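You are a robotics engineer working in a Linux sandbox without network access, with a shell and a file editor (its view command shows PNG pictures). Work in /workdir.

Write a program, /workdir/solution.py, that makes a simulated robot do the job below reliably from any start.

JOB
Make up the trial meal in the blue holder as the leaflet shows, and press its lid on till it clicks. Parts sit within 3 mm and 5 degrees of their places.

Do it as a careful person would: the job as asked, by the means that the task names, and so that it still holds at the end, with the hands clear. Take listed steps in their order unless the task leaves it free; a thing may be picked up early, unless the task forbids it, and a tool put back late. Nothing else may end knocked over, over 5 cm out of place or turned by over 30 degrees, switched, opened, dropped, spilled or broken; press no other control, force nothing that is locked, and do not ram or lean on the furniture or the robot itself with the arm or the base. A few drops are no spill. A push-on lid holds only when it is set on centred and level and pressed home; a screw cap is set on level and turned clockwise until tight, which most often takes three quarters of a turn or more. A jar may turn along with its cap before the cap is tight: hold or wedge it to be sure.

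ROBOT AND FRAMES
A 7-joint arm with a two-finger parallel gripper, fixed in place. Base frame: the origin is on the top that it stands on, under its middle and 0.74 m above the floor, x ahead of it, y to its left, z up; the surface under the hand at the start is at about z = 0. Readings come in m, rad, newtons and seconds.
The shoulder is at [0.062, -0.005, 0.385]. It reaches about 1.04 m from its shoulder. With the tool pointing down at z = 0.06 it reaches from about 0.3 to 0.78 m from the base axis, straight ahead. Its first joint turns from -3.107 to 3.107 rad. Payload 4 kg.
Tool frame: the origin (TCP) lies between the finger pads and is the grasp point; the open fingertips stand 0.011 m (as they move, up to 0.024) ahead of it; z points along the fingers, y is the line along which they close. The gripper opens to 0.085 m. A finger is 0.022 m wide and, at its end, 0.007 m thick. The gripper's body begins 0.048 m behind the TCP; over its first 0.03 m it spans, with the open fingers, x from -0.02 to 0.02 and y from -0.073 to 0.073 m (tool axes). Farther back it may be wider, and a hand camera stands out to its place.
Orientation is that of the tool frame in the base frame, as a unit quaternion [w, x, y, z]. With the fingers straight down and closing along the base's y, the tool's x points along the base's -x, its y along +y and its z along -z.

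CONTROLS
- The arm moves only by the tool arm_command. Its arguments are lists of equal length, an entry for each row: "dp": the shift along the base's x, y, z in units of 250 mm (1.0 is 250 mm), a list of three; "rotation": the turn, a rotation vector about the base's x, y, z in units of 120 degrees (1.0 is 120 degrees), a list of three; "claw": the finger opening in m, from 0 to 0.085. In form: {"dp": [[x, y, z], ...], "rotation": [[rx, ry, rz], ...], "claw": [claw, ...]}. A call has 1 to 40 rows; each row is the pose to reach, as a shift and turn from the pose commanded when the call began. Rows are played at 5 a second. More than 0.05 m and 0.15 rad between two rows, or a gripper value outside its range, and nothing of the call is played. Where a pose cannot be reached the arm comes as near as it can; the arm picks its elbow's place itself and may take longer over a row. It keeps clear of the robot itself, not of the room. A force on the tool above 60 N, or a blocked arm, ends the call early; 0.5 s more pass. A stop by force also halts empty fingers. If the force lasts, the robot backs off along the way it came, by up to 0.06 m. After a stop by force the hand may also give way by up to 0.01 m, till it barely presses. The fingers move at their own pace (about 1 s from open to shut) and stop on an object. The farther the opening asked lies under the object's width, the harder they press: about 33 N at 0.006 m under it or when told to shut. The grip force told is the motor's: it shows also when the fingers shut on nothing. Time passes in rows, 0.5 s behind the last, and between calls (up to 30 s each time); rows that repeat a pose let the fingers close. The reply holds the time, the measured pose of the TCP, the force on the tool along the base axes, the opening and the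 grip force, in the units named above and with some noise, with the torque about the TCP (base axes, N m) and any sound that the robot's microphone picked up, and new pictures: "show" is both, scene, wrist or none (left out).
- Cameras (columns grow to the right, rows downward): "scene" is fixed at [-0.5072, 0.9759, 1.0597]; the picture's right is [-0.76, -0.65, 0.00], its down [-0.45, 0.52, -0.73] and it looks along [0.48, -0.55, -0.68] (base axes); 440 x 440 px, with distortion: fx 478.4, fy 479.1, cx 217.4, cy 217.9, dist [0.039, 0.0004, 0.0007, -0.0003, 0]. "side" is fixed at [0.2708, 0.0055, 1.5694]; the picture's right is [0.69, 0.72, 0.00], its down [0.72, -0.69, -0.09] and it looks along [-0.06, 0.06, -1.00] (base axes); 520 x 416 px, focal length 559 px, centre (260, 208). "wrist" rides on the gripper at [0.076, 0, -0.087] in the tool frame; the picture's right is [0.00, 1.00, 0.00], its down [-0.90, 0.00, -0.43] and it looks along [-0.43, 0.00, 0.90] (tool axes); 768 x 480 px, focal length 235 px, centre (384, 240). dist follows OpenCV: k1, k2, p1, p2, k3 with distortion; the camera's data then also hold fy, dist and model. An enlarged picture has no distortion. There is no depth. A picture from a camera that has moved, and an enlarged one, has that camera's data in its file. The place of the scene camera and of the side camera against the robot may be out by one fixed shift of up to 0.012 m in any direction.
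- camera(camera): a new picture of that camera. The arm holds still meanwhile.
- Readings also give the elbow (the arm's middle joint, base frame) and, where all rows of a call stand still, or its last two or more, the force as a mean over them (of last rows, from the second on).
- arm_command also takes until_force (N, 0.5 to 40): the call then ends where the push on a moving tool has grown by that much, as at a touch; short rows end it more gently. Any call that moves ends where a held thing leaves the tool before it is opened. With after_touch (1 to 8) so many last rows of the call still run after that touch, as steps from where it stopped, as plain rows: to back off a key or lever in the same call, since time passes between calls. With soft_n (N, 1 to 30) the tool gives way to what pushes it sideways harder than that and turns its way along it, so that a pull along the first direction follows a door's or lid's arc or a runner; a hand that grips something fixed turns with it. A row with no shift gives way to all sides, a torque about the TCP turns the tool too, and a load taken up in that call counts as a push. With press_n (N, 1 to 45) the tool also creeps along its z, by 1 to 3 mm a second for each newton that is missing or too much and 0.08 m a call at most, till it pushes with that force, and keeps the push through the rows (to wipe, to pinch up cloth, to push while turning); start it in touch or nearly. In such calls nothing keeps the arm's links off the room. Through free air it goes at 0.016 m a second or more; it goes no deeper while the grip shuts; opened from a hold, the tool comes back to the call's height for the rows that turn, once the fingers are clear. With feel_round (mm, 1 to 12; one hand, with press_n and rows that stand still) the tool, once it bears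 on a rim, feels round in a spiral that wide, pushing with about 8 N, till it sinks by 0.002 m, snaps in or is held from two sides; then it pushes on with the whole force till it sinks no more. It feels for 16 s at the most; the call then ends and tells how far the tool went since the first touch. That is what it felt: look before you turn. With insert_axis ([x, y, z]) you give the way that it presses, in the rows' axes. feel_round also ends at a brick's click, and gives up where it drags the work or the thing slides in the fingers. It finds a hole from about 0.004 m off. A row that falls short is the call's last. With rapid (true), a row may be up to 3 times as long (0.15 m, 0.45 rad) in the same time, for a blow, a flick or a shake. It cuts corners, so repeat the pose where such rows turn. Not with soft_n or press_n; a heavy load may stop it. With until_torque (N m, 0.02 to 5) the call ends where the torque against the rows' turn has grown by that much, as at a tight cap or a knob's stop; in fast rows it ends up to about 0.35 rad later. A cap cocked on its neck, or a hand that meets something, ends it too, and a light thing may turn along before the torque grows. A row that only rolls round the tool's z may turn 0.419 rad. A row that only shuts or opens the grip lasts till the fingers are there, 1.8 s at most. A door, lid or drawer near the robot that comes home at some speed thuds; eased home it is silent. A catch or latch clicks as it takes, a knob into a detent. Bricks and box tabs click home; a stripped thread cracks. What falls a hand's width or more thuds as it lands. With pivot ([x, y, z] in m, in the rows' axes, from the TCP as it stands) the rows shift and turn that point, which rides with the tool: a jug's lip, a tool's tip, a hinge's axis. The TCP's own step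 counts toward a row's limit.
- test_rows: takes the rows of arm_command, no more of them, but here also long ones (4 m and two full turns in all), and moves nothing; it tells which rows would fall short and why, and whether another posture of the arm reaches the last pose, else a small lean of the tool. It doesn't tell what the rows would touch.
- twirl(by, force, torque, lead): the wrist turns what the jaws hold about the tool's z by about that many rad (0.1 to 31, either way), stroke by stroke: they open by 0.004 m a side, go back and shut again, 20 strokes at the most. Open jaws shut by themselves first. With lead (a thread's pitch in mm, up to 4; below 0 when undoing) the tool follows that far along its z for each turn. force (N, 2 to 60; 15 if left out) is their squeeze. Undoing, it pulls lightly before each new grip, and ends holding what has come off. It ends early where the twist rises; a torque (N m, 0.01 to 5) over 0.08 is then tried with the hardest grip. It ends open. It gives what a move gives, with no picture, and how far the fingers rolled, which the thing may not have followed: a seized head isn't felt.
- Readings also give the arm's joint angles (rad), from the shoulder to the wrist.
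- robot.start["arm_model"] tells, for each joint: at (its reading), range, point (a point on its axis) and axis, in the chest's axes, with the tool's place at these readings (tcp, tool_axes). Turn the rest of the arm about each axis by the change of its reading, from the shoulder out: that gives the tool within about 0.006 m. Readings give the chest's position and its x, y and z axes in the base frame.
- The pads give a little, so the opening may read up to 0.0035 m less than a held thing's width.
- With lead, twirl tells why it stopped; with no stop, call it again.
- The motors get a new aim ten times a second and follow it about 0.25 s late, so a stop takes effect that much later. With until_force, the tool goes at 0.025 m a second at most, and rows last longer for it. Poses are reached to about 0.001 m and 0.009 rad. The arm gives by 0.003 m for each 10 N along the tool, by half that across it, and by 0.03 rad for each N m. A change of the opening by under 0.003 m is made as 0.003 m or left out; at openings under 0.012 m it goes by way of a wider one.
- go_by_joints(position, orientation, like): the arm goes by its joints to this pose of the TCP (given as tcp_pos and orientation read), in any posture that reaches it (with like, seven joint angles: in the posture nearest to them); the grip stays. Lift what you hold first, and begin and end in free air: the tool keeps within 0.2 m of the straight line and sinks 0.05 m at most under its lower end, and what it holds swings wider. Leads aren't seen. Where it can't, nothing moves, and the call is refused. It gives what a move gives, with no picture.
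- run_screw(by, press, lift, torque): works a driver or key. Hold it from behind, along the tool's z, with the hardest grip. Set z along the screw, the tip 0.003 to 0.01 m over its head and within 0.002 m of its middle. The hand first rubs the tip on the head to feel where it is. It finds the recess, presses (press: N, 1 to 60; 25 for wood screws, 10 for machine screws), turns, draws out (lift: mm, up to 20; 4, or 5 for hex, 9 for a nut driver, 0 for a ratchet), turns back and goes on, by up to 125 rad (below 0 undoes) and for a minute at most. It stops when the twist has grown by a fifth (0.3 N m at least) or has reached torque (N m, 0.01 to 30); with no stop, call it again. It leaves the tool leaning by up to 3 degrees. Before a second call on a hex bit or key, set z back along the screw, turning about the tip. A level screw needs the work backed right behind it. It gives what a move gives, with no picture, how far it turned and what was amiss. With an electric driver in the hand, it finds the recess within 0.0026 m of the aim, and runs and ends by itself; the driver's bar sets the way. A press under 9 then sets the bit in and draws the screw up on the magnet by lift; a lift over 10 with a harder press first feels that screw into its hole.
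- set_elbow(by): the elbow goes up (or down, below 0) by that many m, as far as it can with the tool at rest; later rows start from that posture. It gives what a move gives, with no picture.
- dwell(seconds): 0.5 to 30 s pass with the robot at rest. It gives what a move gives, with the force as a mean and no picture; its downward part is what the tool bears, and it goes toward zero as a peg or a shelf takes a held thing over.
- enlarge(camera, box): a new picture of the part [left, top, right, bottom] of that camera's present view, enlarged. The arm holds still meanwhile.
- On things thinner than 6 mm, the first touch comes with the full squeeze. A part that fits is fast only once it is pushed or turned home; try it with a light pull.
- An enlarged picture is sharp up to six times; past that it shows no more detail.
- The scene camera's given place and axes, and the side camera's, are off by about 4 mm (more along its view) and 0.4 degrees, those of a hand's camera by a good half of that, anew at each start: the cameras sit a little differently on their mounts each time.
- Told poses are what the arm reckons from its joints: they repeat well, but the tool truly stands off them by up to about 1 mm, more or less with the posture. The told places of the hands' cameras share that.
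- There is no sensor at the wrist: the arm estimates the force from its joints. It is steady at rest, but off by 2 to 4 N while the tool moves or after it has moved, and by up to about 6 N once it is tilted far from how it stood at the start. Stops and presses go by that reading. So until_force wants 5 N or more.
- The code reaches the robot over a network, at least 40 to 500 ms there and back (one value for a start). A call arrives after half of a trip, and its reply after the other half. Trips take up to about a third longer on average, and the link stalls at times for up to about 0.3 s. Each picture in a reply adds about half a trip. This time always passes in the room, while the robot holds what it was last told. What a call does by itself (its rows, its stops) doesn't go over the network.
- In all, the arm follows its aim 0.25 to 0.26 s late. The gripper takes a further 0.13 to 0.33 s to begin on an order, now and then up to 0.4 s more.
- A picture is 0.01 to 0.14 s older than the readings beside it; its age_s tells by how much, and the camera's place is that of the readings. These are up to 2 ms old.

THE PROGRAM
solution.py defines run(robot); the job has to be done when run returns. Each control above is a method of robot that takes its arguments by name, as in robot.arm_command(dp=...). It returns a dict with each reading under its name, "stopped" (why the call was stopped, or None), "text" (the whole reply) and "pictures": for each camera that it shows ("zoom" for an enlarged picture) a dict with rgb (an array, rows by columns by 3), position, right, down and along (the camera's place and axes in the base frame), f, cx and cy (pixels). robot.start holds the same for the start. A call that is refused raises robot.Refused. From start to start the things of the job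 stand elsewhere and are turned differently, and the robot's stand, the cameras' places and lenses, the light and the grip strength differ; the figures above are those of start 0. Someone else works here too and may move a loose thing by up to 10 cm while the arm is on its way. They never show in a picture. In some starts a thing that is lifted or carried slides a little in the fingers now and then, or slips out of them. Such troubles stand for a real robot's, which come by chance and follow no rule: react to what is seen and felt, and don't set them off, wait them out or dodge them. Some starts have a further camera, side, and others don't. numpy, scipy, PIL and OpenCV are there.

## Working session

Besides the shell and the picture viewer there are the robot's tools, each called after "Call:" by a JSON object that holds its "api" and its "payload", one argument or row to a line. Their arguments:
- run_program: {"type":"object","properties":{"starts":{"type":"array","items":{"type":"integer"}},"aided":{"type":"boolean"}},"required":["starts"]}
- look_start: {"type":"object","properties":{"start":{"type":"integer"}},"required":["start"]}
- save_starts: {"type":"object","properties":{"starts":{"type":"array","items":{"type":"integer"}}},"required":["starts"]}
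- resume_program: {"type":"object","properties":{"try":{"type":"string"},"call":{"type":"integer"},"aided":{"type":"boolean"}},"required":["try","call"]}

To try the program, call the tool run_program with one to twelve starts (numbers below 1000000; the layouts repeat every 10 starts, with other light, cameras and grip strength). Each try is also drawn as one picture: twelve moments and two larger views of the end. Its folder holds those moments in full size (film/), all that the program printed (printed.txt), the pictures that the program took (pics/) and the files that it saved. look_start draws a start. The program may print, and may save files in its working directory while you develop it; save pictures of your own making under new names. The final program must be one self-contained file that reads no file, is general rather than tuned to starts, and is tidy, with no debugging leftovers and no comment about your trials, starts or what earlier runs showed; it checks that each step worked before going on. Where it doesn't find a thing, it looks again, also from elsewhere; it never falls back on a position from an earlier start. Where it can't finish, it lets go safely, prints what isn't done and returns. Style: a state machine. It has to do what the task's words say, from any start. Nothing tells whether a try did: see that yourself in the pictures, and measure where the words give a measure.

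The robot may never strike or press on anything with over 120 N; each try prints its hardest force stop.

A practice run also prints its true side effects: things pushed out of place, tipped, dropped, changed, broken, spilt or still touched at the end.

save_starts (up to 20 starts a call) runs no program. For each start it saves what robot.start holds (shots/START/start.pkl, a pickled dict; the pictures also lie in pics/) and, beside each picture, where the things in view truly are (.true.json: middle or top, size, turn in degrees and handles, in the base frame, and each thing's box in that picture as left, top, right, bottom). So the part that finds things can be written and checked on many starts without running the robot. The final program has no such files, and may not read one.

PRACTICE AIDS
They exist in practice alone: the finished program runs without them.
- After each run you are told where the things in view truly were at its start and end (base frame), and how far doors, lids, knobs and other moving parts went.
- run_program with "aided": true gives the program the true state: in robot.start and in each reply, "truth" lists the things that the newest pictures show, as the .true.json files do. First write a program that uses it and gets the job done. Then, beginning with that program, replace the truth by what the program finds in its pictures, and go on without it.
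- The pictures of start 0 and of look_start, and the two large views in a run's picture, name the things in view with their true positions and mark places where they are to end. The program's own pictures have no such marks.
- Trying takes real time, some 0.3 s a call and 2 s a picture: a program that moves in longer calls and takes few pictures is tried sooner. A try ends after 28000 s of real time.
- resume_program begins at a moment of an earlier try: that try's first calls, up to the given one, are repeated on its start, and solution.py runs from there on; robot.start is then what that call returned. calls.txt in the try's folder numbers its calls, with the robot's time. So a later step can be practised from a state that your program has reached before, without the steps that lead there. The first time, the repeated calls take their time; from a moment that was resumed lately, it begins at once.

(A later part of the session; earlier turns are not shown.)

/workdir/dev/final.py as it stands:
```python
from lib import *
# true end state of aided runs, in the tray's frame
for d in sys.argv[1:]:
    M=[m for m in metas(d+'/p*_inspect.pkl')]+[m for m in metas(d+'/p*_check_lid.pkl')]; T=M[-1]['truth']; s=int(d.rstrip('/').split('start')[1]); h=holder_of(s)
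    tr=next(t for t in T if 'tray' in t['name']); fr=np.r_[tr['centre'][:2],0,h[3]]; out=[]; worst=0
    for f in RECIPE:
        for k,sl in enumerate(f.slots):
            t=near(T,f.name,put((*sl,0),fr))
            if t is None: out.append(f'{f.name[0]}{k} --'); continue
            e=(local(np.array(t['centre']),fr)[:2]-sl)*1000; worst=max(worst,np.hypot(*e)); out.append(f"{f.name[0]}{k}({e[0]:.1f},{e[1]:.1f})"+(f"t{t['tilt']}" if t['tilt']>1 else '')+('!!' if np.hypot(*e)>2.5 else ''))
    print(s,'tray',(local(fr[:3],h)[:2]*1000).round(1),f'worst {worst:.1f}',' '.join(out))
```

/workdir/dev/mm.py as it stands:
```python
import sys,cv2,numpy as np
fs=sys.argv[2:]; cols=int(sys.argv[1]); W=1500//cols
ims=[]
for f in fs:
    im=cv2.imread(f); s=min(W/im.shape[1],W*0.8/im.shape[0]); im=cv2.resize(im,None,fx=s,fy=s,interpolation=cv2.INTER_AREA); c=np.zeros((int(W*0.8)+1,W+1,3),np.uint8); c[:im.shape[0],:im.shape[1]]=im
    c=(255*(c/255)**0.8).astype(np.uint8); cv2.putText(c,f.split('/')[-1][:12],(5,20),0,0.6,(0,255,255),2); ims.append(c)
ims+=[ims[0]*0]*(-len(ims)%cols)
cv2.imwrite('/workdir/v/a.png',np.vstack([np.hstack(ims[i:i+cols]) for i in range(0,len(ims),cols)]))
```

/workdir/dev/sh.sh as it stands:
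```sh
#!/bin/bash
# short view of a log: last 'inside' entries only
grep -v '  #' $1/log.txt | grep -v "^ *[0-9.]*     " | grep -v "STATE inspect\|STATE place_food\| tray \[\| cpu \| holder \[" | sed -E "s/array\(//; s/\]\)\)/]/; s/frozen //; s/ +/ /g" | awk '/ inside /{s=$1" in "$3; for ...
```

```bash
cd /workdir; python3 dev/final.py runs/039_start{112,113,118,120,124} | cut -c1-40; grep -c "go_ " runs/039*/log.txt | tr '\n' ' '; dev/sh.sh runs/039_start111 | grep -v "slide\|STATE recover\|STATE survey" | cut -c1-140 | sed -n '/ in 10/,$p' | head -34; grep -m1 -B3 "TROUBLE fetch_food" runs/039_start111/log.txt | cut -c1-220; python3 dev/mm.py 4 $(ls runs/039_start111/p*examine.png | tail -4)
```

```text
112 tray [1. 1.] worst 1.2 m0(0.3,-1.0) 
113 tray [ 1. -1.] worst 2.7 m0(0.3,0.0)
118 tray [-1. -1.] worst 2.6 m0(0.3,2.0)
120 tray [ 1. -0.] worst 1.6 m0(0.3,0.0)
124 tray [0. 0.] worst 2.4 m0(0.3,0.0) m
runs/039_start111/log.txt:108 runs/039_start112/log.txt:26 runs/039_start113/log.txt:34 runs/039_start118/log.txt:34 runs/039_start120/log.txt:37 runs/039_start124/log.txt:45 998.1 in 10 r0[0.9,-1.1]
 998.1 STATE fetch_food ('rice portion', [ 0.0917, -0.5104, 0. ]
1025.9 piece [ 0.0878 -0.5095 0. ] [0. 0.] err [-0.2 -0.5] z 0.057 tilt 0 yaw -91.0 grip 0.0451 5.8 lean 8 foot [0.0023 0. 0.0393]
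1033.2 TROUBLE place_food SIMULATED slip
1096.1 in 11 r1[-6.2,1.9]
1096.1 STATE examine ('rice portion', [ 0.3141, -0.0666, 0.012 ]
1113.2 identify 5 rice portion z 33 tilt 30 score 0.97 | truth rice portion tilt 29 err [-0. -1. 0.] uv [21.5, 28.2]
1113.2 STATE nudge ('rice portion', [ 0.3157, -0.0651, 0.0211]
1144.6 in 11 r1[-3.2,1.3]
1144.6 STATE examine ('rice portion', [ 0.3115, -0.0682, 0.012 ]
1161.7 identify 5 rice portion z 32 tilt 27 score 0.97 | truth rice portion tilt 27 err [-1. -1. 0.] uv [24.4, 28.3]
1161.7 STATE nudge ('rice portion', [ 0.3134, -0.0665, 0.0204]
1196.4 in 11 r1[-0.5,-1.1]
1196.4 STATE examine ('rice portion', [ 0.308 , -0.0684, 0.012 ]
1214.5 identify 5 rice portion z 32 tilt 22 score 0.98 | truth rice portion tilt 24 err [-0. -1. 0.] uv [27.2, 25.4]
1214.5 STATE nudge ('rice portion', [ 0.3097, -0.0667, 0.0201]
1244.9 in 11 r1[-0.4,-4.1]
1244.9 STATE examine ('rice portion', [ 0.3058, -0.0661, 0.012 ]
1263.9 identify 5 rice portion z 32 tilt 22 score 0.98 | truth rice portion tilt 24 err [-0. -0. -0.] uv [27.2, 22.6]
1263.9 STATE fetch_food ('rice portion', [ 0.3077, -0.0645, 0.0198]
1283.2 TROUBLE fetch_food the fingers met something on their way down
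1348.4 in 11
1348.4 STATE examine ('rice portion', [ 0.3057, -0.0662, 0.012 ]
1367.3 identify 5 rice portion z 32 tilt 23 score 0.97 | truth rice portion tilt 24 err [-0. -1. 0.] uv [27.2, 22.6]
1367.3 STATE fetch_food ('rice portion', [ 0.3078, -0.0645, 0.02 ]
1385.9 TROUBLE fetch_food the fingers met something on their way down
1451.5 in 11
1451.5 STATE examine ('rice portion', [ 0.3059, -0.0663, 0.012 ]
1470.3 identify 5 rice portion z 32 tilt 23 score 0.98 | truth rice portion tilt 24 err [-0. -1. 0.] uv [27.2, 22.6]
1470.3 STATE fetch_food ('rice portion', [ 0.308 , -0.0646, 0.0201]
1488.5 TROUBLE fetch_food the fingers met something on their way down
1551.3 in 11
1551.3 STATE examine ('rice portion', [ 0.3063, -0.0662, 0.012 ]
1570.1 identify 5 rice portion z 32 tilt 24 score 0.98 | truth rice portion tilt 24 err [-1. -1. 0.] uv [26.5, 23.3]
1279.8   #565 arm 4  [0.308, -0.0652, 0.0929] w 0.0636 0.0 F [1.3, -0.8, 0.2] q [-0.27, 0.66, -0.01, 2.49, -0.36, -0.02, -1.74]   
1280.8   #566 arm 1  [0.308, -0.0652, 0.0929] w 0.0636 0.0 F [1.4, -0.7, 0.1] q [-0.27, 0.66, -0.01, 2.49, -0.36, -0.02, -1.74]   
1283.2   #567 arm 8 {'until_force': 6.0} [0.3077, -0.0647, 0.0637] w 0.0636 0.0 F [0.9, -0.7, -0.3] q [-0.31, 0.78, -0.06, 2.48, -0.36, -0.12, -1.74] stopped in row 8: the force on the tool changed by as much as was aske
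1283.2 TROUBLE fetch_food the fingers met something on their way down
```

View /workdir/v/a.png

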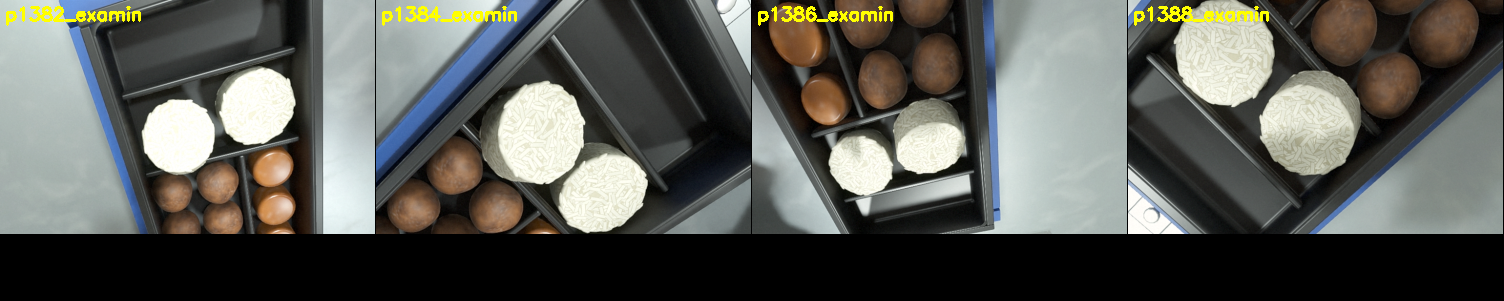

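```bash
cd /workdir; wc -l src/*.py; cat dev/build.sh; cat src/7_job.py
```

```text
   89 src/1_head.py
  142 src/2_things.py
  220 src/3_vision.py
  316 src/4_find.py
  256 src/5_motion.py
  339 src/6_plan.py
  580 src/7_job.py
 1942 total
#!/bin/bash
# dev build (with hooks, and optionally an experiment file) or final build
cd /workdir
join() { for f in src/[0-9]*.py; do cat $f; [ $f != src/7_job.py ] && echo && echo; done | cat -s | awk 'NF==0{b++; next} {if(b){print ""; if($0 ~ /^(def |class |@|# ---)/ && prev !~ /^# ---/ || prev ~ /^    / && $0 ~ /^[A-Z#]/) print ""}; b=0; print; prev=$0}'; }
if [ "$1" = final ]; then join > solution.py; else
{ join; cat dev/hooks.py; [ -n "$1" ] && cat $1; } > solution.py; fi
python3 -m py_compile solution.py && wc -l solution.py
# ------------------------------------------------------------------------------------ the job

CARRY_HEIGHT = 0.058    # of the underside of what is carried
HOVER_HEIGHT = 0.07     # of the empty fingertips between things
TOLERANCE = 0.003
PUSH_BEYOND, RETAKE_BEYOND = 0.0015, 0.0026     # errors from which a piece is put right
SWEEP = ((60, -15), (25, -15), (-10, -15), (-45, -15), (-80, -15), (-120, -8),
         (-85, 3), (-35, 3), (15, 3), (50, 3), (80, -3))    # bearings and leans, in degrees
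MOST_STEPS, MOST_TROUBLES, MOST_SEARCHES = 500, 30, 4
MOST_SHOVES, MOST_TRIES = 3, 12     # of a piece that is nearly right, and in all for one slot


class Job:
    """A state machine: each state is a method that returns the next one, or None at the end."""

    def __init__(self, robot):
        self.robot, self.arm, self.camera = robot, Arm(robot), Camera(robot.start)
        self.scene = Scene()
        self.seated = self.closed = False
        self.piece = self.slot = None       # the chosen piece, and where it belongs
        self.spot = None        # where in the tray it is let go, or is shoved to
        self.load = self.origin = None      # what the hand holds, and where a tray or lid lay
        self.missed = None      # where the tray or the lid last failed to show under the hand
        self.overview = None    # the latest view of the seated tray
        self.searches, self.tries = 0, Counter()

    # ---- moving and looking

    def way_to(self, goal):
        """Rows that lead to the goal, or None; a twisted arm is first put straight."""
        arm, solids = self.arm, self.scene.solids()
        _, _, swing, _, twist, wrist, _ = arm.reading["joint angles"]
        twisted = abs(twist) > 1.6 or wrist * abs(np.sin(twist)) < -0.1
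        if twisted and apart(goal, arm.at) > 0.01:
            arm.play(arm.line(raised(arm.pose, max(0.005, 0.13 - arm.at[2]))))
            bearing, distance, z, roll, _ = polar(arm.pose)
            upright = unpolar([bearing, max(distance, 0.26), max(z, 0.18), roll, 0])
            free = reachable(upright) and clearance(upright, self.balls(), solids) > 0.02
            arm.straighten(upright if free else arm.pose)
        elif abs(swing) > 0.6 and arm.at[2] > 0.17:
            arm.straighten(arm.pose)
        return route(arm.pose, goal, self.balls(), solids)

    def balls(self):
        balls = hand_balls(max(self.arm.opening, self.arm.claw))
        return balls if self.load is None else np.r_[balls, self.load.balls()]

    def move(self, goal, exact=False):
        rows = self.way_to(goal)
        if rows is None:
            raise Trouble("there is no free way for the hand")
        self.arm.follow(rows, exact)
        if self.load is not None and not self.arm.holds:
            raise Trouble("the hand has lost what it held")

    def descend(self, goal):
        """Go straight down to a pose, feeling for anything in the way."""
        if self.arm.touch(goal):
            raise Trouble("the fingers met something on their way down")

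    def let_go(self, width):
        self.arm.grip(width)
        self.load = None
        self.arm.rise(max(0.012, HOVER_HEIGHT + tip(width) - self.arm.at[2]))

    def enlarged(self, box):
        reply = self.robot.enlarge(camera="wrist", box=[int(edge) for edge in box])
        return View(reply["pictures"]["zoom"], self.camera)

    def picture(self, points):
        """An enlarged picture of the hand camera that holds these points."""
        pixels = camera_pixels(self.arm.pose, points)
        return self.enlarged([*pixels.min(0).clip(0, CAMERA_SIZE - 24),
                              *pixels.max(0).clip(24, CAMERA_SIZE)])

    def look(self, points, eye):
        """Bring the camera as near to eye as it gets with the points in sight; take a picture."""
        poses = self.scene.viewpoints(points, eye, self.arm.pose, self.balls())
        for pose in itertools.islice(poses, 5):
            rows = self.way_to(pose)
            if rows is not None:
                self.arm.follow(rows)
                return self.picture(points)
        raise Trouble("there is no place to look from")

    def sweep(self):
        """Pictures of the whole table from high above it."""
        views = []
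        for bearing, lean in np.radians(SWEEP):
            eye = put((0.45, 0, 0.62), [SHOULDER[0], 0, 0, bearing])
            self.move(poses_with(CAMERA_AT, eye, [bearing], [lean])[0])
            views.append(self.enlarged([172, 0, 596, FINGER_ROW]))
        return views

    def loose_on(self, plan, close):
        """The pieces that show on a plan, but for those in the seated tray."""
        return [piece for piece in recognise(find_pieces(plan, close), self.scene.loose)
                if not (self.seated and self.scene.in_holder(piece))]

    def refresh(self, views, centre, half):
        """Bring the list of loose food up to date round a place; returns what shows there."""
        scene = self.scene
        plan = Plan(views, np.r_[centre[:2], 0.024, 0], (half + 0.035,) * 2, 0.0015)
        seen = [piece for piece in self.loose_on(plan, close=True)
                if apart(piece.foot, centre) < half]
        others = [piece for piece in scene.loose if apart(piece.foot, centre) > half - 0.01
                  and all(apart(piece.foot, other.foot) > 0.02 for other in seen)]
        scene.loose = seen + others
        return seen

    def slide(self):
        """How far the piece in the fingers seems to have slid along the pads."""
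        arm, food = self.arm, self.piece.food
        middle = arm.at + arm.axes @ self.load.foot + UP * food.height / 2
        view = self.picture(around(middle, food.radius + 0.016))

        def shape(values):
            return view.tcp + self.load.slid(*values).points() @ view.tool_axes.T

        def between_pads(points):
            return np.abs((points - view.tcp) @ view.tool_axes[:, 1]) < 0.75 * food.radius

        values, fit = fit_body([view], shape, [0.0], stages_for(food.signal),
                               prior=lambda values: values / 0.002, usable=between_pads)
        return values[0] * (fit > 0.4)

    # ---- states: getting to know the table

    def begin(self):
        """Find the holder and the leaflet behind it."""
        scene = self.scene
        self.arm.rise(0.42 - self.arm.at[2])
        views = self.sweep()
        self.camera.white = white_of(views)
        plan = Plan(views, np.array([0.25, 0, 0.018, 0]), (0.55, 0.7), 0.003)
        holder = find_slab(plan, plan.map("blue") > 0.06, HOLDER)
        if holder is None:
            raise Trouble("the holder is not in sight")
        holder[3] += np.pi * (local(SHOULDER, holder)[1] > 0)
        scene.leaflet = find_leaflet(views, holder)
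        if scene.leaflet is None:
            raise Trouble("the leaflet is not in sight")
        close = self.calibrate(holder)
        self.take_stock(views, close=False)
        self.refresh(close, scene.holder[:3], 0.1)
        return self.decide

    def calibrate(self, holder):
        """Find the holder exactly, and with it how the camera sits on the hand."""
        bearing, distance = polar(np.r_[holder, 0])[:2]
        views = []
        for roll in (1.5, -1.5, 0.0):
            self.move(unpolar([bearing, max(distance, 0.24), 0.2, roll, 0]))
            views.append(self.picture(put(HOLDER * [1.15, 1.2, 1], holder)))
        self.arm.grip(0.0)
        fingers = self.enlarged([320, 220, 448, 300])
        self.arm.grip(OPEN)
        holder, fit = fit_holder(views, fingers, holder)
        if fit < 0.5:
            self.camera.error = np.zeros(6)
            raise Trouble("the holder does not show clearly")
        self.scene.holder = holder
        return views

    def take_stock(self, views, close):
        """Map the table from the views; returns the state to go on with."""
        scene = self.scene
        scene.table, plan = (Plan(views, raised(scene.holder, z), WORK_AREA, 0.0025, scene.blinds())
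                             for z in (0.005, 0.024))
        scene.mats, scene.lid = find_mats(scene.table), find_lid(scene.table)
        scene.loose = self.loose_on(plan, close)
        if not self.seated:
            scene.tray = find_slab(plan, plan.map("dark") > 0.72, TRAY)
        return self.inspect if self.seated else self.decide

    def survey(self):
        """Look over the whole table again."""
        return self.take_stock(self.sweep(), close=False)

    def search(self):
        """Look over the table from close by, patch by patch."""
        views = []
        for column, u in enumerate(np.linspace(-0.54, 0.54, 7)):
            for v in np.array([-0.36, -0.18, 0, 0.18, 0.36])[::1 - column % 2 * 2]:
                centre = put((u, v, 0.012), self.scene.holder)
                with suppress(Trouble):
                    if apart(centre, SHOULDER) > 0.12:
                        views.append(self.look(around(centre, 0.11), centre + UP * 0.28))
        return self.take_stock(views, close=True) if views else self.survey

    def seek(self, name):
        """The state that looks for a missing thing, by turns from afar and from close by."""
        self.searches += 1
        print(f"looking for the {name}")
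        if self.searches > MOST_SEARCHES:
            return self.finish
        return self.survey if self.searches % 2 else self.search

    def decide(self):
        """Choose the next step, in the leaflet's order."""
        scene = self.scene
        self.piece = self.slot = None
        if not self.seated:
            self.piece = next(filter(scene.in_holder, scene.loose), None)
            return self.fetch_food if self.piece else self.fetch_tray
        unknown = [piece for piece in scene.inside if not piece.sure]
        if unknown:
            self.piece = max(unknown, key=scene.out_of_place)
            return self.examine
        for food in RECIPE:
            filling = sorted(enumerate(scene.filling(food)), key=lambda item: item[1][1] is None)
            for number, (self.slot, self.piece) in filling:
                step = self.put_right(number) if self.piece else self.choose_piece(food)
                if step:
                    self.tries[food, number] += 1
                    return step
        self.piece = self.slot = None
        return self.fetch_lid

    def choose_piece(self, food):
        """Pieces that are awkward to reach go first, while the tray leaves the hand most room."""
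        stock = [piece for piece in self.scene.loose if piece.may_be(food)]
        if not self.scene.has_room(Piece(food, self.slot), self.slot, 0.005):
            return self.finish
        if not stock:
            return self.seek(food.name)

        def merit(piece):
            plain = (piece.food is food) + 100 * min(piece.score, DOUBTFUL)
            return plain + abs(apart(piece.foot, SHOULDER) - 0.45) - piece.attempts

        self.piece = max(stock, key=merit)
        self.piece.food = food
        return self.fetch_food

    def put_right(self, number):
        """The state that mends the place of the chosen piece in the tray, if one is called for."""
        piece = self.piece
        error, stubborn = apart(piece.foot, self.slot), piece.attempts >= MOST_SHOVES
        if error < (RETAKE_BEYOND if stubborn else PUSH_BEYOND) \
                or self.tries[piece.food, number] > MOST_TRIES:
            return None
        shove = self.scene.shove(piece, self.slot)
        step = self.take_out() if error > RETAKE_BEYOND and (stubborn or not shove) else None
        if shove and not step:
            self.spot, step = self.slot, self.nudge
        return step

    def take_out(self):
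        """The state that takes the chosen piece from the tray, or makes room for that; or None."""
        scene, piece, now = self.scene, self.piece, self.arm.pose
        if scene.grasp(piece, now, ALL_LEANS):
            return self.fetch_food
        self.spot = scene.staging(piece, now)
        if self.spot is not None:
            return self.nudge
        piece.attempts += MOST_SHOVES
        return self.fetch_food if scene.grasp(piece, now, ALL_LEANS) else None

    # ---- states: the tray

    def still_there(self, flat, place):
        """Whether the tray or the lid, just under the hand, shows at its place."""
        def past_fingers(points):
            return camera_pixels(self.arm.pose, points)[..., 1] < FINGER_ROW

        return rim_shows(self.picture(put(flat.body * 1.15, place)), flat, place, past_fingers)

    def take_flat(self, flat, place, goals):
        """Take the tray or the lid, and note what the hand holds."""
        arm = self.arm
        grasp = self.scene.grasp_flat(flat, place, goals)
        if grasp is None:
            raise Trouble(f"there is no room for the fingers at the {flat.name}")
        arm.grip(flat.width + 0.024)
        self.move(raised(grasp, HOVER_HEIGHT - 0.012), exact=True)
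        found_again = self.missed is not None and apart(self.missed, place) < TOLERANCE
        if not found_again and not self.still_there(flat, place):
            self.missed = place
            raise Trouble(f"the {flat.name} does not show where it was")
        self.descend(grasp)
        if abs(arm.grip(0.0) - flat.width) > 0.003:
            raise Trouble(f"the fingers did not shut on the {flat.name}")
        self.load, self.origin, self.searches = Load.taken(flat.body, place, arm.measured), place, 0

    def lower_flat(self, goal):
        """Lower the tray or the lid onto its goal; returns by how much the hand stopped short."""
        arm, home = self.arm, self.load.pose_for(goal)
        self.move(raised(home, 0.042))
        arm.follow(arm.line(raised(home, 0.026)), exact=True)
        arm.touch(raised(home, -0.005))
        return arm.tcp[2] - home[2]

    def fetch_tray(self):
        scene = self.scene
        if scene.tray is None:
            return self.seek("tray")
        view = self.look(put(TRAY * [1.2, 1.3, 1], scene.tray), scene.tray[:3] + UP * 0.27)
        tray, fit = fit_flat([view], FLAT_TRAY, scene.tray, (0.015, 0.006, 0.002))
        if fit < 0.7:
            return self.seek("tray")
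        scene.tray = tray_way_round([view], tray)
        self.take_flat(FLAT_TRAY, scene.tray, [raised(scene.holder, HOLDER_FLOOR)])
        scene.tray = None
        self.arm.rise(0.05)
        return self.seat_tray

    def seat_tray(self):
        goal = raised(self.scene.holder, HOLDER_FLOOR)
        for _ in range(3):
            if self.lower_flat(goal) < 0.0105:
                self.let_go(0.02)
                self.scene.tray, self.seated = goal, True
                return self.inspect
            self.arm.rise(0.03)
        raise Trouble("the tray does not go into the holder")

    def inspect(self):
        """Look at the tray in the holder and at what lies in it."""
        scene = self.scene
        view = self.look(put(TRAY * [1.25, 1.4, 1], scene.tray), scene.tray[:3] + UP * 0.27)
        tray, fit = fit_flat([view], FLAT_TRAY, scene.tray, (0.005, 0.002))
        if fit < 0.5 or apart(tray, scene.holder) > 0.004:
            self.tries["tray"] += 1
            self.seated = bool(scene.inside) and self.tries["tray"] < MOST_SEARCHES
            if scene.inside and not self.seated:
                return self.finish
            raise Trouble("the tray does not sit in the holder")
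        before, scene.inside = scene.inside, recognise(find_contents([view], tray), scene.inside)
        for piece in scene.inside:
            piece.foot[2] = tray[2] + TRAY_FLOOR
            piece.foot = fit_piece([view], piece, [(piece.food.on_black, 0.005),
                                                   ("colour", 0.0025)]).foot
            piece.sure &= any(apart(old.foot, piece.foot) < 0.006 for old in before)
        scene.tray, self.overview = tray, view
        return self.decide

    def examine(self):
        """Find from all sides what an unexpected piece in the tray is, and how it lies."""
        scene, piece, views = self.scene, self.piece, [self.overview]
        for offset in rings((0.06, 0.19), count=4):
            with suppress(Trouble):
                views.append(self.look(around(piece.foot + UP * 0.025, piece.food.radius + 0.03),
                                       put(offset, np.r_[piece.foot, scene.tray[3]])))
        sight = views[0].eye - piece.middle
        feet = piece.foot + np.outer([0.002, 0.016, 0.03], sight / sight[2])
        found = identify(views, piece, feet, piece.foot[2:], stages_for(piece.food.on_black))
        piece.food, piece.foot, piece.tilt = found.food, found.foot, found.tilt
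        piece.sure = scene.lies_flat(piece)
        if found.score < 0.25:      # a glint on the tray, not a piece
            scene.inside.remove(piece)
        if piece.sure or piece not in scene.inside:
            return self.decide
        self.tries["strays"] += 1
        return self.tries["strays"] < 2 * MOST_TRIES and self.take_out() or self.finish

    # ---- states: the food

    def plan_grasp(self):
        """Choose where in the tray the piece is let go, if it can go there, and how to take it."""
        scene, piece, now = self.scene, self.piece, self.arm.pose
        if self.slot is not None and not np.any(piece.tilt):
            self.spot = scene.landing(piece, self.slot)
            grasp = scene.grasp(piece, now, LEANS, self.spot)
            if grasp:
                return grasp
        self.spot, grasp = None, scene.grasp(piece, now, ALL_LEANS)
        if not grasp:
            raise Trouble(f"there is no room for the fingers at a {piece.food.name}")
        return grasp

    def measure(self, views):
        """Find from two views what the chosen piece on the table is, and just how it lies."""
        piece = self.piece
        if not shows(views[-1], piece):
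            raise Trouble(f"a {piece.food.name} is not where it was")
        levels = [HOLDER_FLOOR] if self.scene.in_holder(piece) else [0, MAT_TOP]
        found = identify(views, piece, [piece.foot], levels, stages_for(piece.food.signal))
        if found.score < 0.45:
            raise Trouble(f"a {piece.food.name} does not show clearly")
        piece.food, piece.foot, piece.tilt, piece.sure = found.food, found.foot, found.tilt, True

    def fetch_food(self):
        """Take the chosen piece; one on the table is first looked at from two places."""
        arm, scene, piece, food = self.arm, self.scene, self.piece, self.piece.food
        on_table = piece in scene.loose
        if on_table:
            first = self.look(around(piece.middle, 0.045), piece.foot + UP * 0.2)
            seen = [near for near in self.refresh([first], piece.foot, 0.06) if near.may_be(food)]
            if not seen:
                missed = piece.score > DOUBTFUL and self.seated
                return self.seek(food.name) if missed else self.decide
            piece = self.piece = min(seen, key=lambda other: apart(other.foot, piece.foot))
            piece.food, piece.foot[2] = food, MAT_TOP / 2
            piece.foot = fit_piece([first], piece, stages_for(food.signal)).foot
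        grasp, width, arm.claw = self.plan_grasp()
        for _ in range(3):
            hover = raised(grasp, max(0.04, HOVER_HEIGHT + tip(arm.claw) - grasp[2]))
            self.move(hover)
            if not on_table:
                break
            self.measure([first, self.picture(around(piece.middle, food.radius + 0.014))])
            if piece.food is not food:
                return self.decide
            grasp, width, arm.claw = self.plan_grasp()
            if np.abs(wrap(grasp[3:] - hover[3:])).max() < 0.3:
                break
        self.move(raised(grasp, food.height + 0.005 if on_table else 0.035), exact=True)
        self.descend(grasp)
        arm.grip(width - food.squeeze)
        if not arm.holds:
            raise Trouble(f"the fingers did not shut on a {food.name}")
        for pieces in (scene.loose, scene.inside):
            pieces[:] = [other for other in pieces if other is not piece]
        self.load = Load.taken(piece.body - piece.foot, np.r_[piece.foot, 0], arm.measured)
        self.load.foot[1], self.searches = 0, 0     # the fingers have centred it
        arm.rise(max(0.02, CARRY_HEIGHT - piece.body[:, 2].min()))
        if self.spot is not None:
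            return self.place_food
        self.load = self.load.leaning(righting(piece, grasp)[0])
        return self.put_aside

    def carry_food(self, spot):
        """Bring the piece over a spot; returns the pose at which to let it go, and its cost."""
        release, cost = self.scene.release(self.piece, self.load, spot)
        if not np.isfinite(cost):
            raise Trouble("there is no room to let go")
        foot = release[:3] + hand_axes(release) @ self.load.foot
        self.move(raised(release, max(0.012, CARRY_HEIGHT - foot[2])), exact=True)
        return release

    def place_food(self):
        """Put the piece into the tray; one that has slid in the fingers is first taken anew."""
        arm, scene, food = self.arm, self.scene, self.piece.food
        release = self.carry_food(self.spot)
        slide = self.slide()
        if abs(slide) > 0.0022:
            return self.put_aside
        self.load = self.load.slid(slide / 2)
        release[:3] -= hand_axes(release)[:, 0] * slide / 2
        arm.touch(release)
        self.let_go(2 * food.radius + LET_GO)
        scene.inside.append(Piece(food, self.spot, sure=True))
        return self.inspect

    def put_aside(self):
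        """Set down on the table whatever the hand holds."""
        arm, scene, piece = self.arm, self.scene, self.piece
        if piece is None:
            home = self.load.pose_for(self.origin)
            self.move(raised(home, 0.05))
            arm.touch(raised(home, -0.005))
            self.let_go(0.045)
            return self.survey
        spot = scene.free_spot(piece.food.radius)
        arm.touch(self.carry_food(spot))
        self.let_go(2 * piece.food.radius + 0.012)
        scene.loose.append(Piece(piece.food, spot, sure=True))
        return self.inspect if self.seated else self.decide

    def nudge(self):
        """Shift the chosen piece to its spot without lifting it."""
        arm = self.arm
        first, last, away, width = self.scene.shove(self.piece, self.spot)
        arm.grip(width)
        self.move(raised(first, HOVER_HEIGHT + tip(width) - first[2]))
        arm.follow(arm.line(raised(first, 0.028)), exact=True)
        self.descend(raised(first, 0.004))
        arm.play(raised(first, [0.002, 0.001, 0, 0]))
        arm.touch(last, 8.0, 0.0015)
        self.piece.attempts += 1
        self.scene.inside.append(replace(self.piece, foot=self.spot))   # it is in one of two places
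        arm.play(raised(away, [0, 0, 0.001, 0.003, 0.008]))
        self.let_go(width)
        return self.inspect

    # ---- states: the lid

    def fetch_lid(self):
        scene = self.scene
        if scene.lid is None:
            return self.seek("lid")
        points = put(LID_RIM * [1.2, 1.3, 1], scene.lid)
        views = [self.look(points, put((u, 0, 0.27), scene.lid)) for u in (0.06, -0.06)]
        lid, fit = fit_flat(views, FLAT_LID, scene.lid, (0.012, 0.006))
        if fit < 0.5:
            return self.seek("lid")
        scene.lid = lid
        goals = [raised(scene.tray, LID_SEAT) + [0, 0, 0, yaw] for yaw in (0, np.pi)]
        self.take_flat(FLAT_LID, lid, goals)
        scene.lid = None
        self.arm.rise(0.06)
        return self.press_lid

    def press_lid(self):
        """Press the lid till it clicks; one that stays up on the rim is set on anew."""
        arm, scene = self.arm, self.scene
        goals = [raised(scene.tray, LID_SEAT) + [0, 0, 0, yaw] for yaw in (0, np.pi)]
        goal = min(goals, key=lambda goal: strain(self.load.pose_for(goal))
                   + 9 * ~reachable(self.load.pose_for(goal)))
        arm.clicked = down = False
        for force in (20, 25, 30):
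            if not down and self.lower_flat(goal) > 0.018:
                raise Trouble("something is in the way of the lid")
            arm.touch(raised(arm.pose, -0.015), force, 0.002)
            if not arm.clicked:     # it bears on the rim: feel round for where it sinks
                arm.play([arm.pose] * 10, press_n=force, feel_round=4, insert_axis=[0, 0, -1])
                arm.take_measured()
            down = arm.tcp[2] - self.load.pose_for(goal)[2] < 0.003
            if arm.clicked:
                break
            if not down:
                arm.rise(0.03)
        if not (arm.clicked or down):
            raise Trouble("the lid does not go on")
        self.let_go(0.045)
        scene.lid = goal
        return self.check_lid

    def check_lid(self):
        """See that the lid, with the hand off it, sits squarely on the tray."""
        scene = self.scene
        view = self.look(put(LID_RIM * [1.2, 1.3, 1], scene.lid), scene.lid[:3] + UP * 0.25)
        lid, fit = fit_flat([view], FLAT_LID, scene.lid, (0.006, 0.004))
        self.closed = self.arm.clicked and fit > 0.4 and apart(lid, scene.tray) < TOLERANCE
        return self.finish

    # ---- states: trouble, and the end

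    def recover(self):
        """Get the hand clear and empty, and look at the table anew."""
        arm = self.arm
        if self.load is not None and arm.holds:
            arm.play(arm.line(raised(arm.pose, 0.02)))
            return self.put_aside
        if self.piece:
            self.piece.attempts += 1
        if self.load is not None or arm.holds:
            arm.grip(min(arm.opening + 0.009, OPEN))
        self.load = None
        arm.play(arm.line(raised(arm.pose, max(0.01, 0.12 - arm.at[2]))))
        return self.begin if self.scene.holder is None else self.survey

    def finish(self):
        """Let go of anything held, and tell what is not done."""
        arm = self.arm
        if self.load is not None and arm.holds:
            with suppress(Trouble):
                arm.touch(raised(arm.pose, 0.015 - arm.at[2]))
            arm.grip(min(arm.opening + 0.01, OPEN))
        arm.play(arm.line(raised(arm.pose, max(0.0, 0.16 - arm.at[2]))))
        self.report()

    def report(self):
        undone = [] if self.seated else ["the tray is not in the holder with the meal in it"]
        for food in RECIPE if self.seated else ():
            for slot, piece in self.scene.filling(food):
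                if piece is None:
                    undone.append(f"a {food.name} is missing")
                elif apart(piece.foot, slot) > TOLERANCE:
                    undone.append(f"a {food.name} lies {1000 * apart(piece.foot, slot):.1f} mm off")
        if not self.closed:
            undone.append("the lid is not pressed home")
        print(f"Not done: {'; '.join(undone)}." if undone else "The meal is made up and closed.")


def run(robot):
    job = Job(robot)
    state, troubles, steps = job.begin, 0, 0
    while state is not None:
        steps += 1
        if troubles >= MOST_TROUBLES or steps > MOST_STEPS:
            state = job.finish
        try:
            state = state()
        except (Trouble, robot.Refused) as trouble:
            print(f"{state.__name__}: {trouble}")
            if state == job.finish:
                return job.report()
            state, troubles = job.recover, troubles + 1
```

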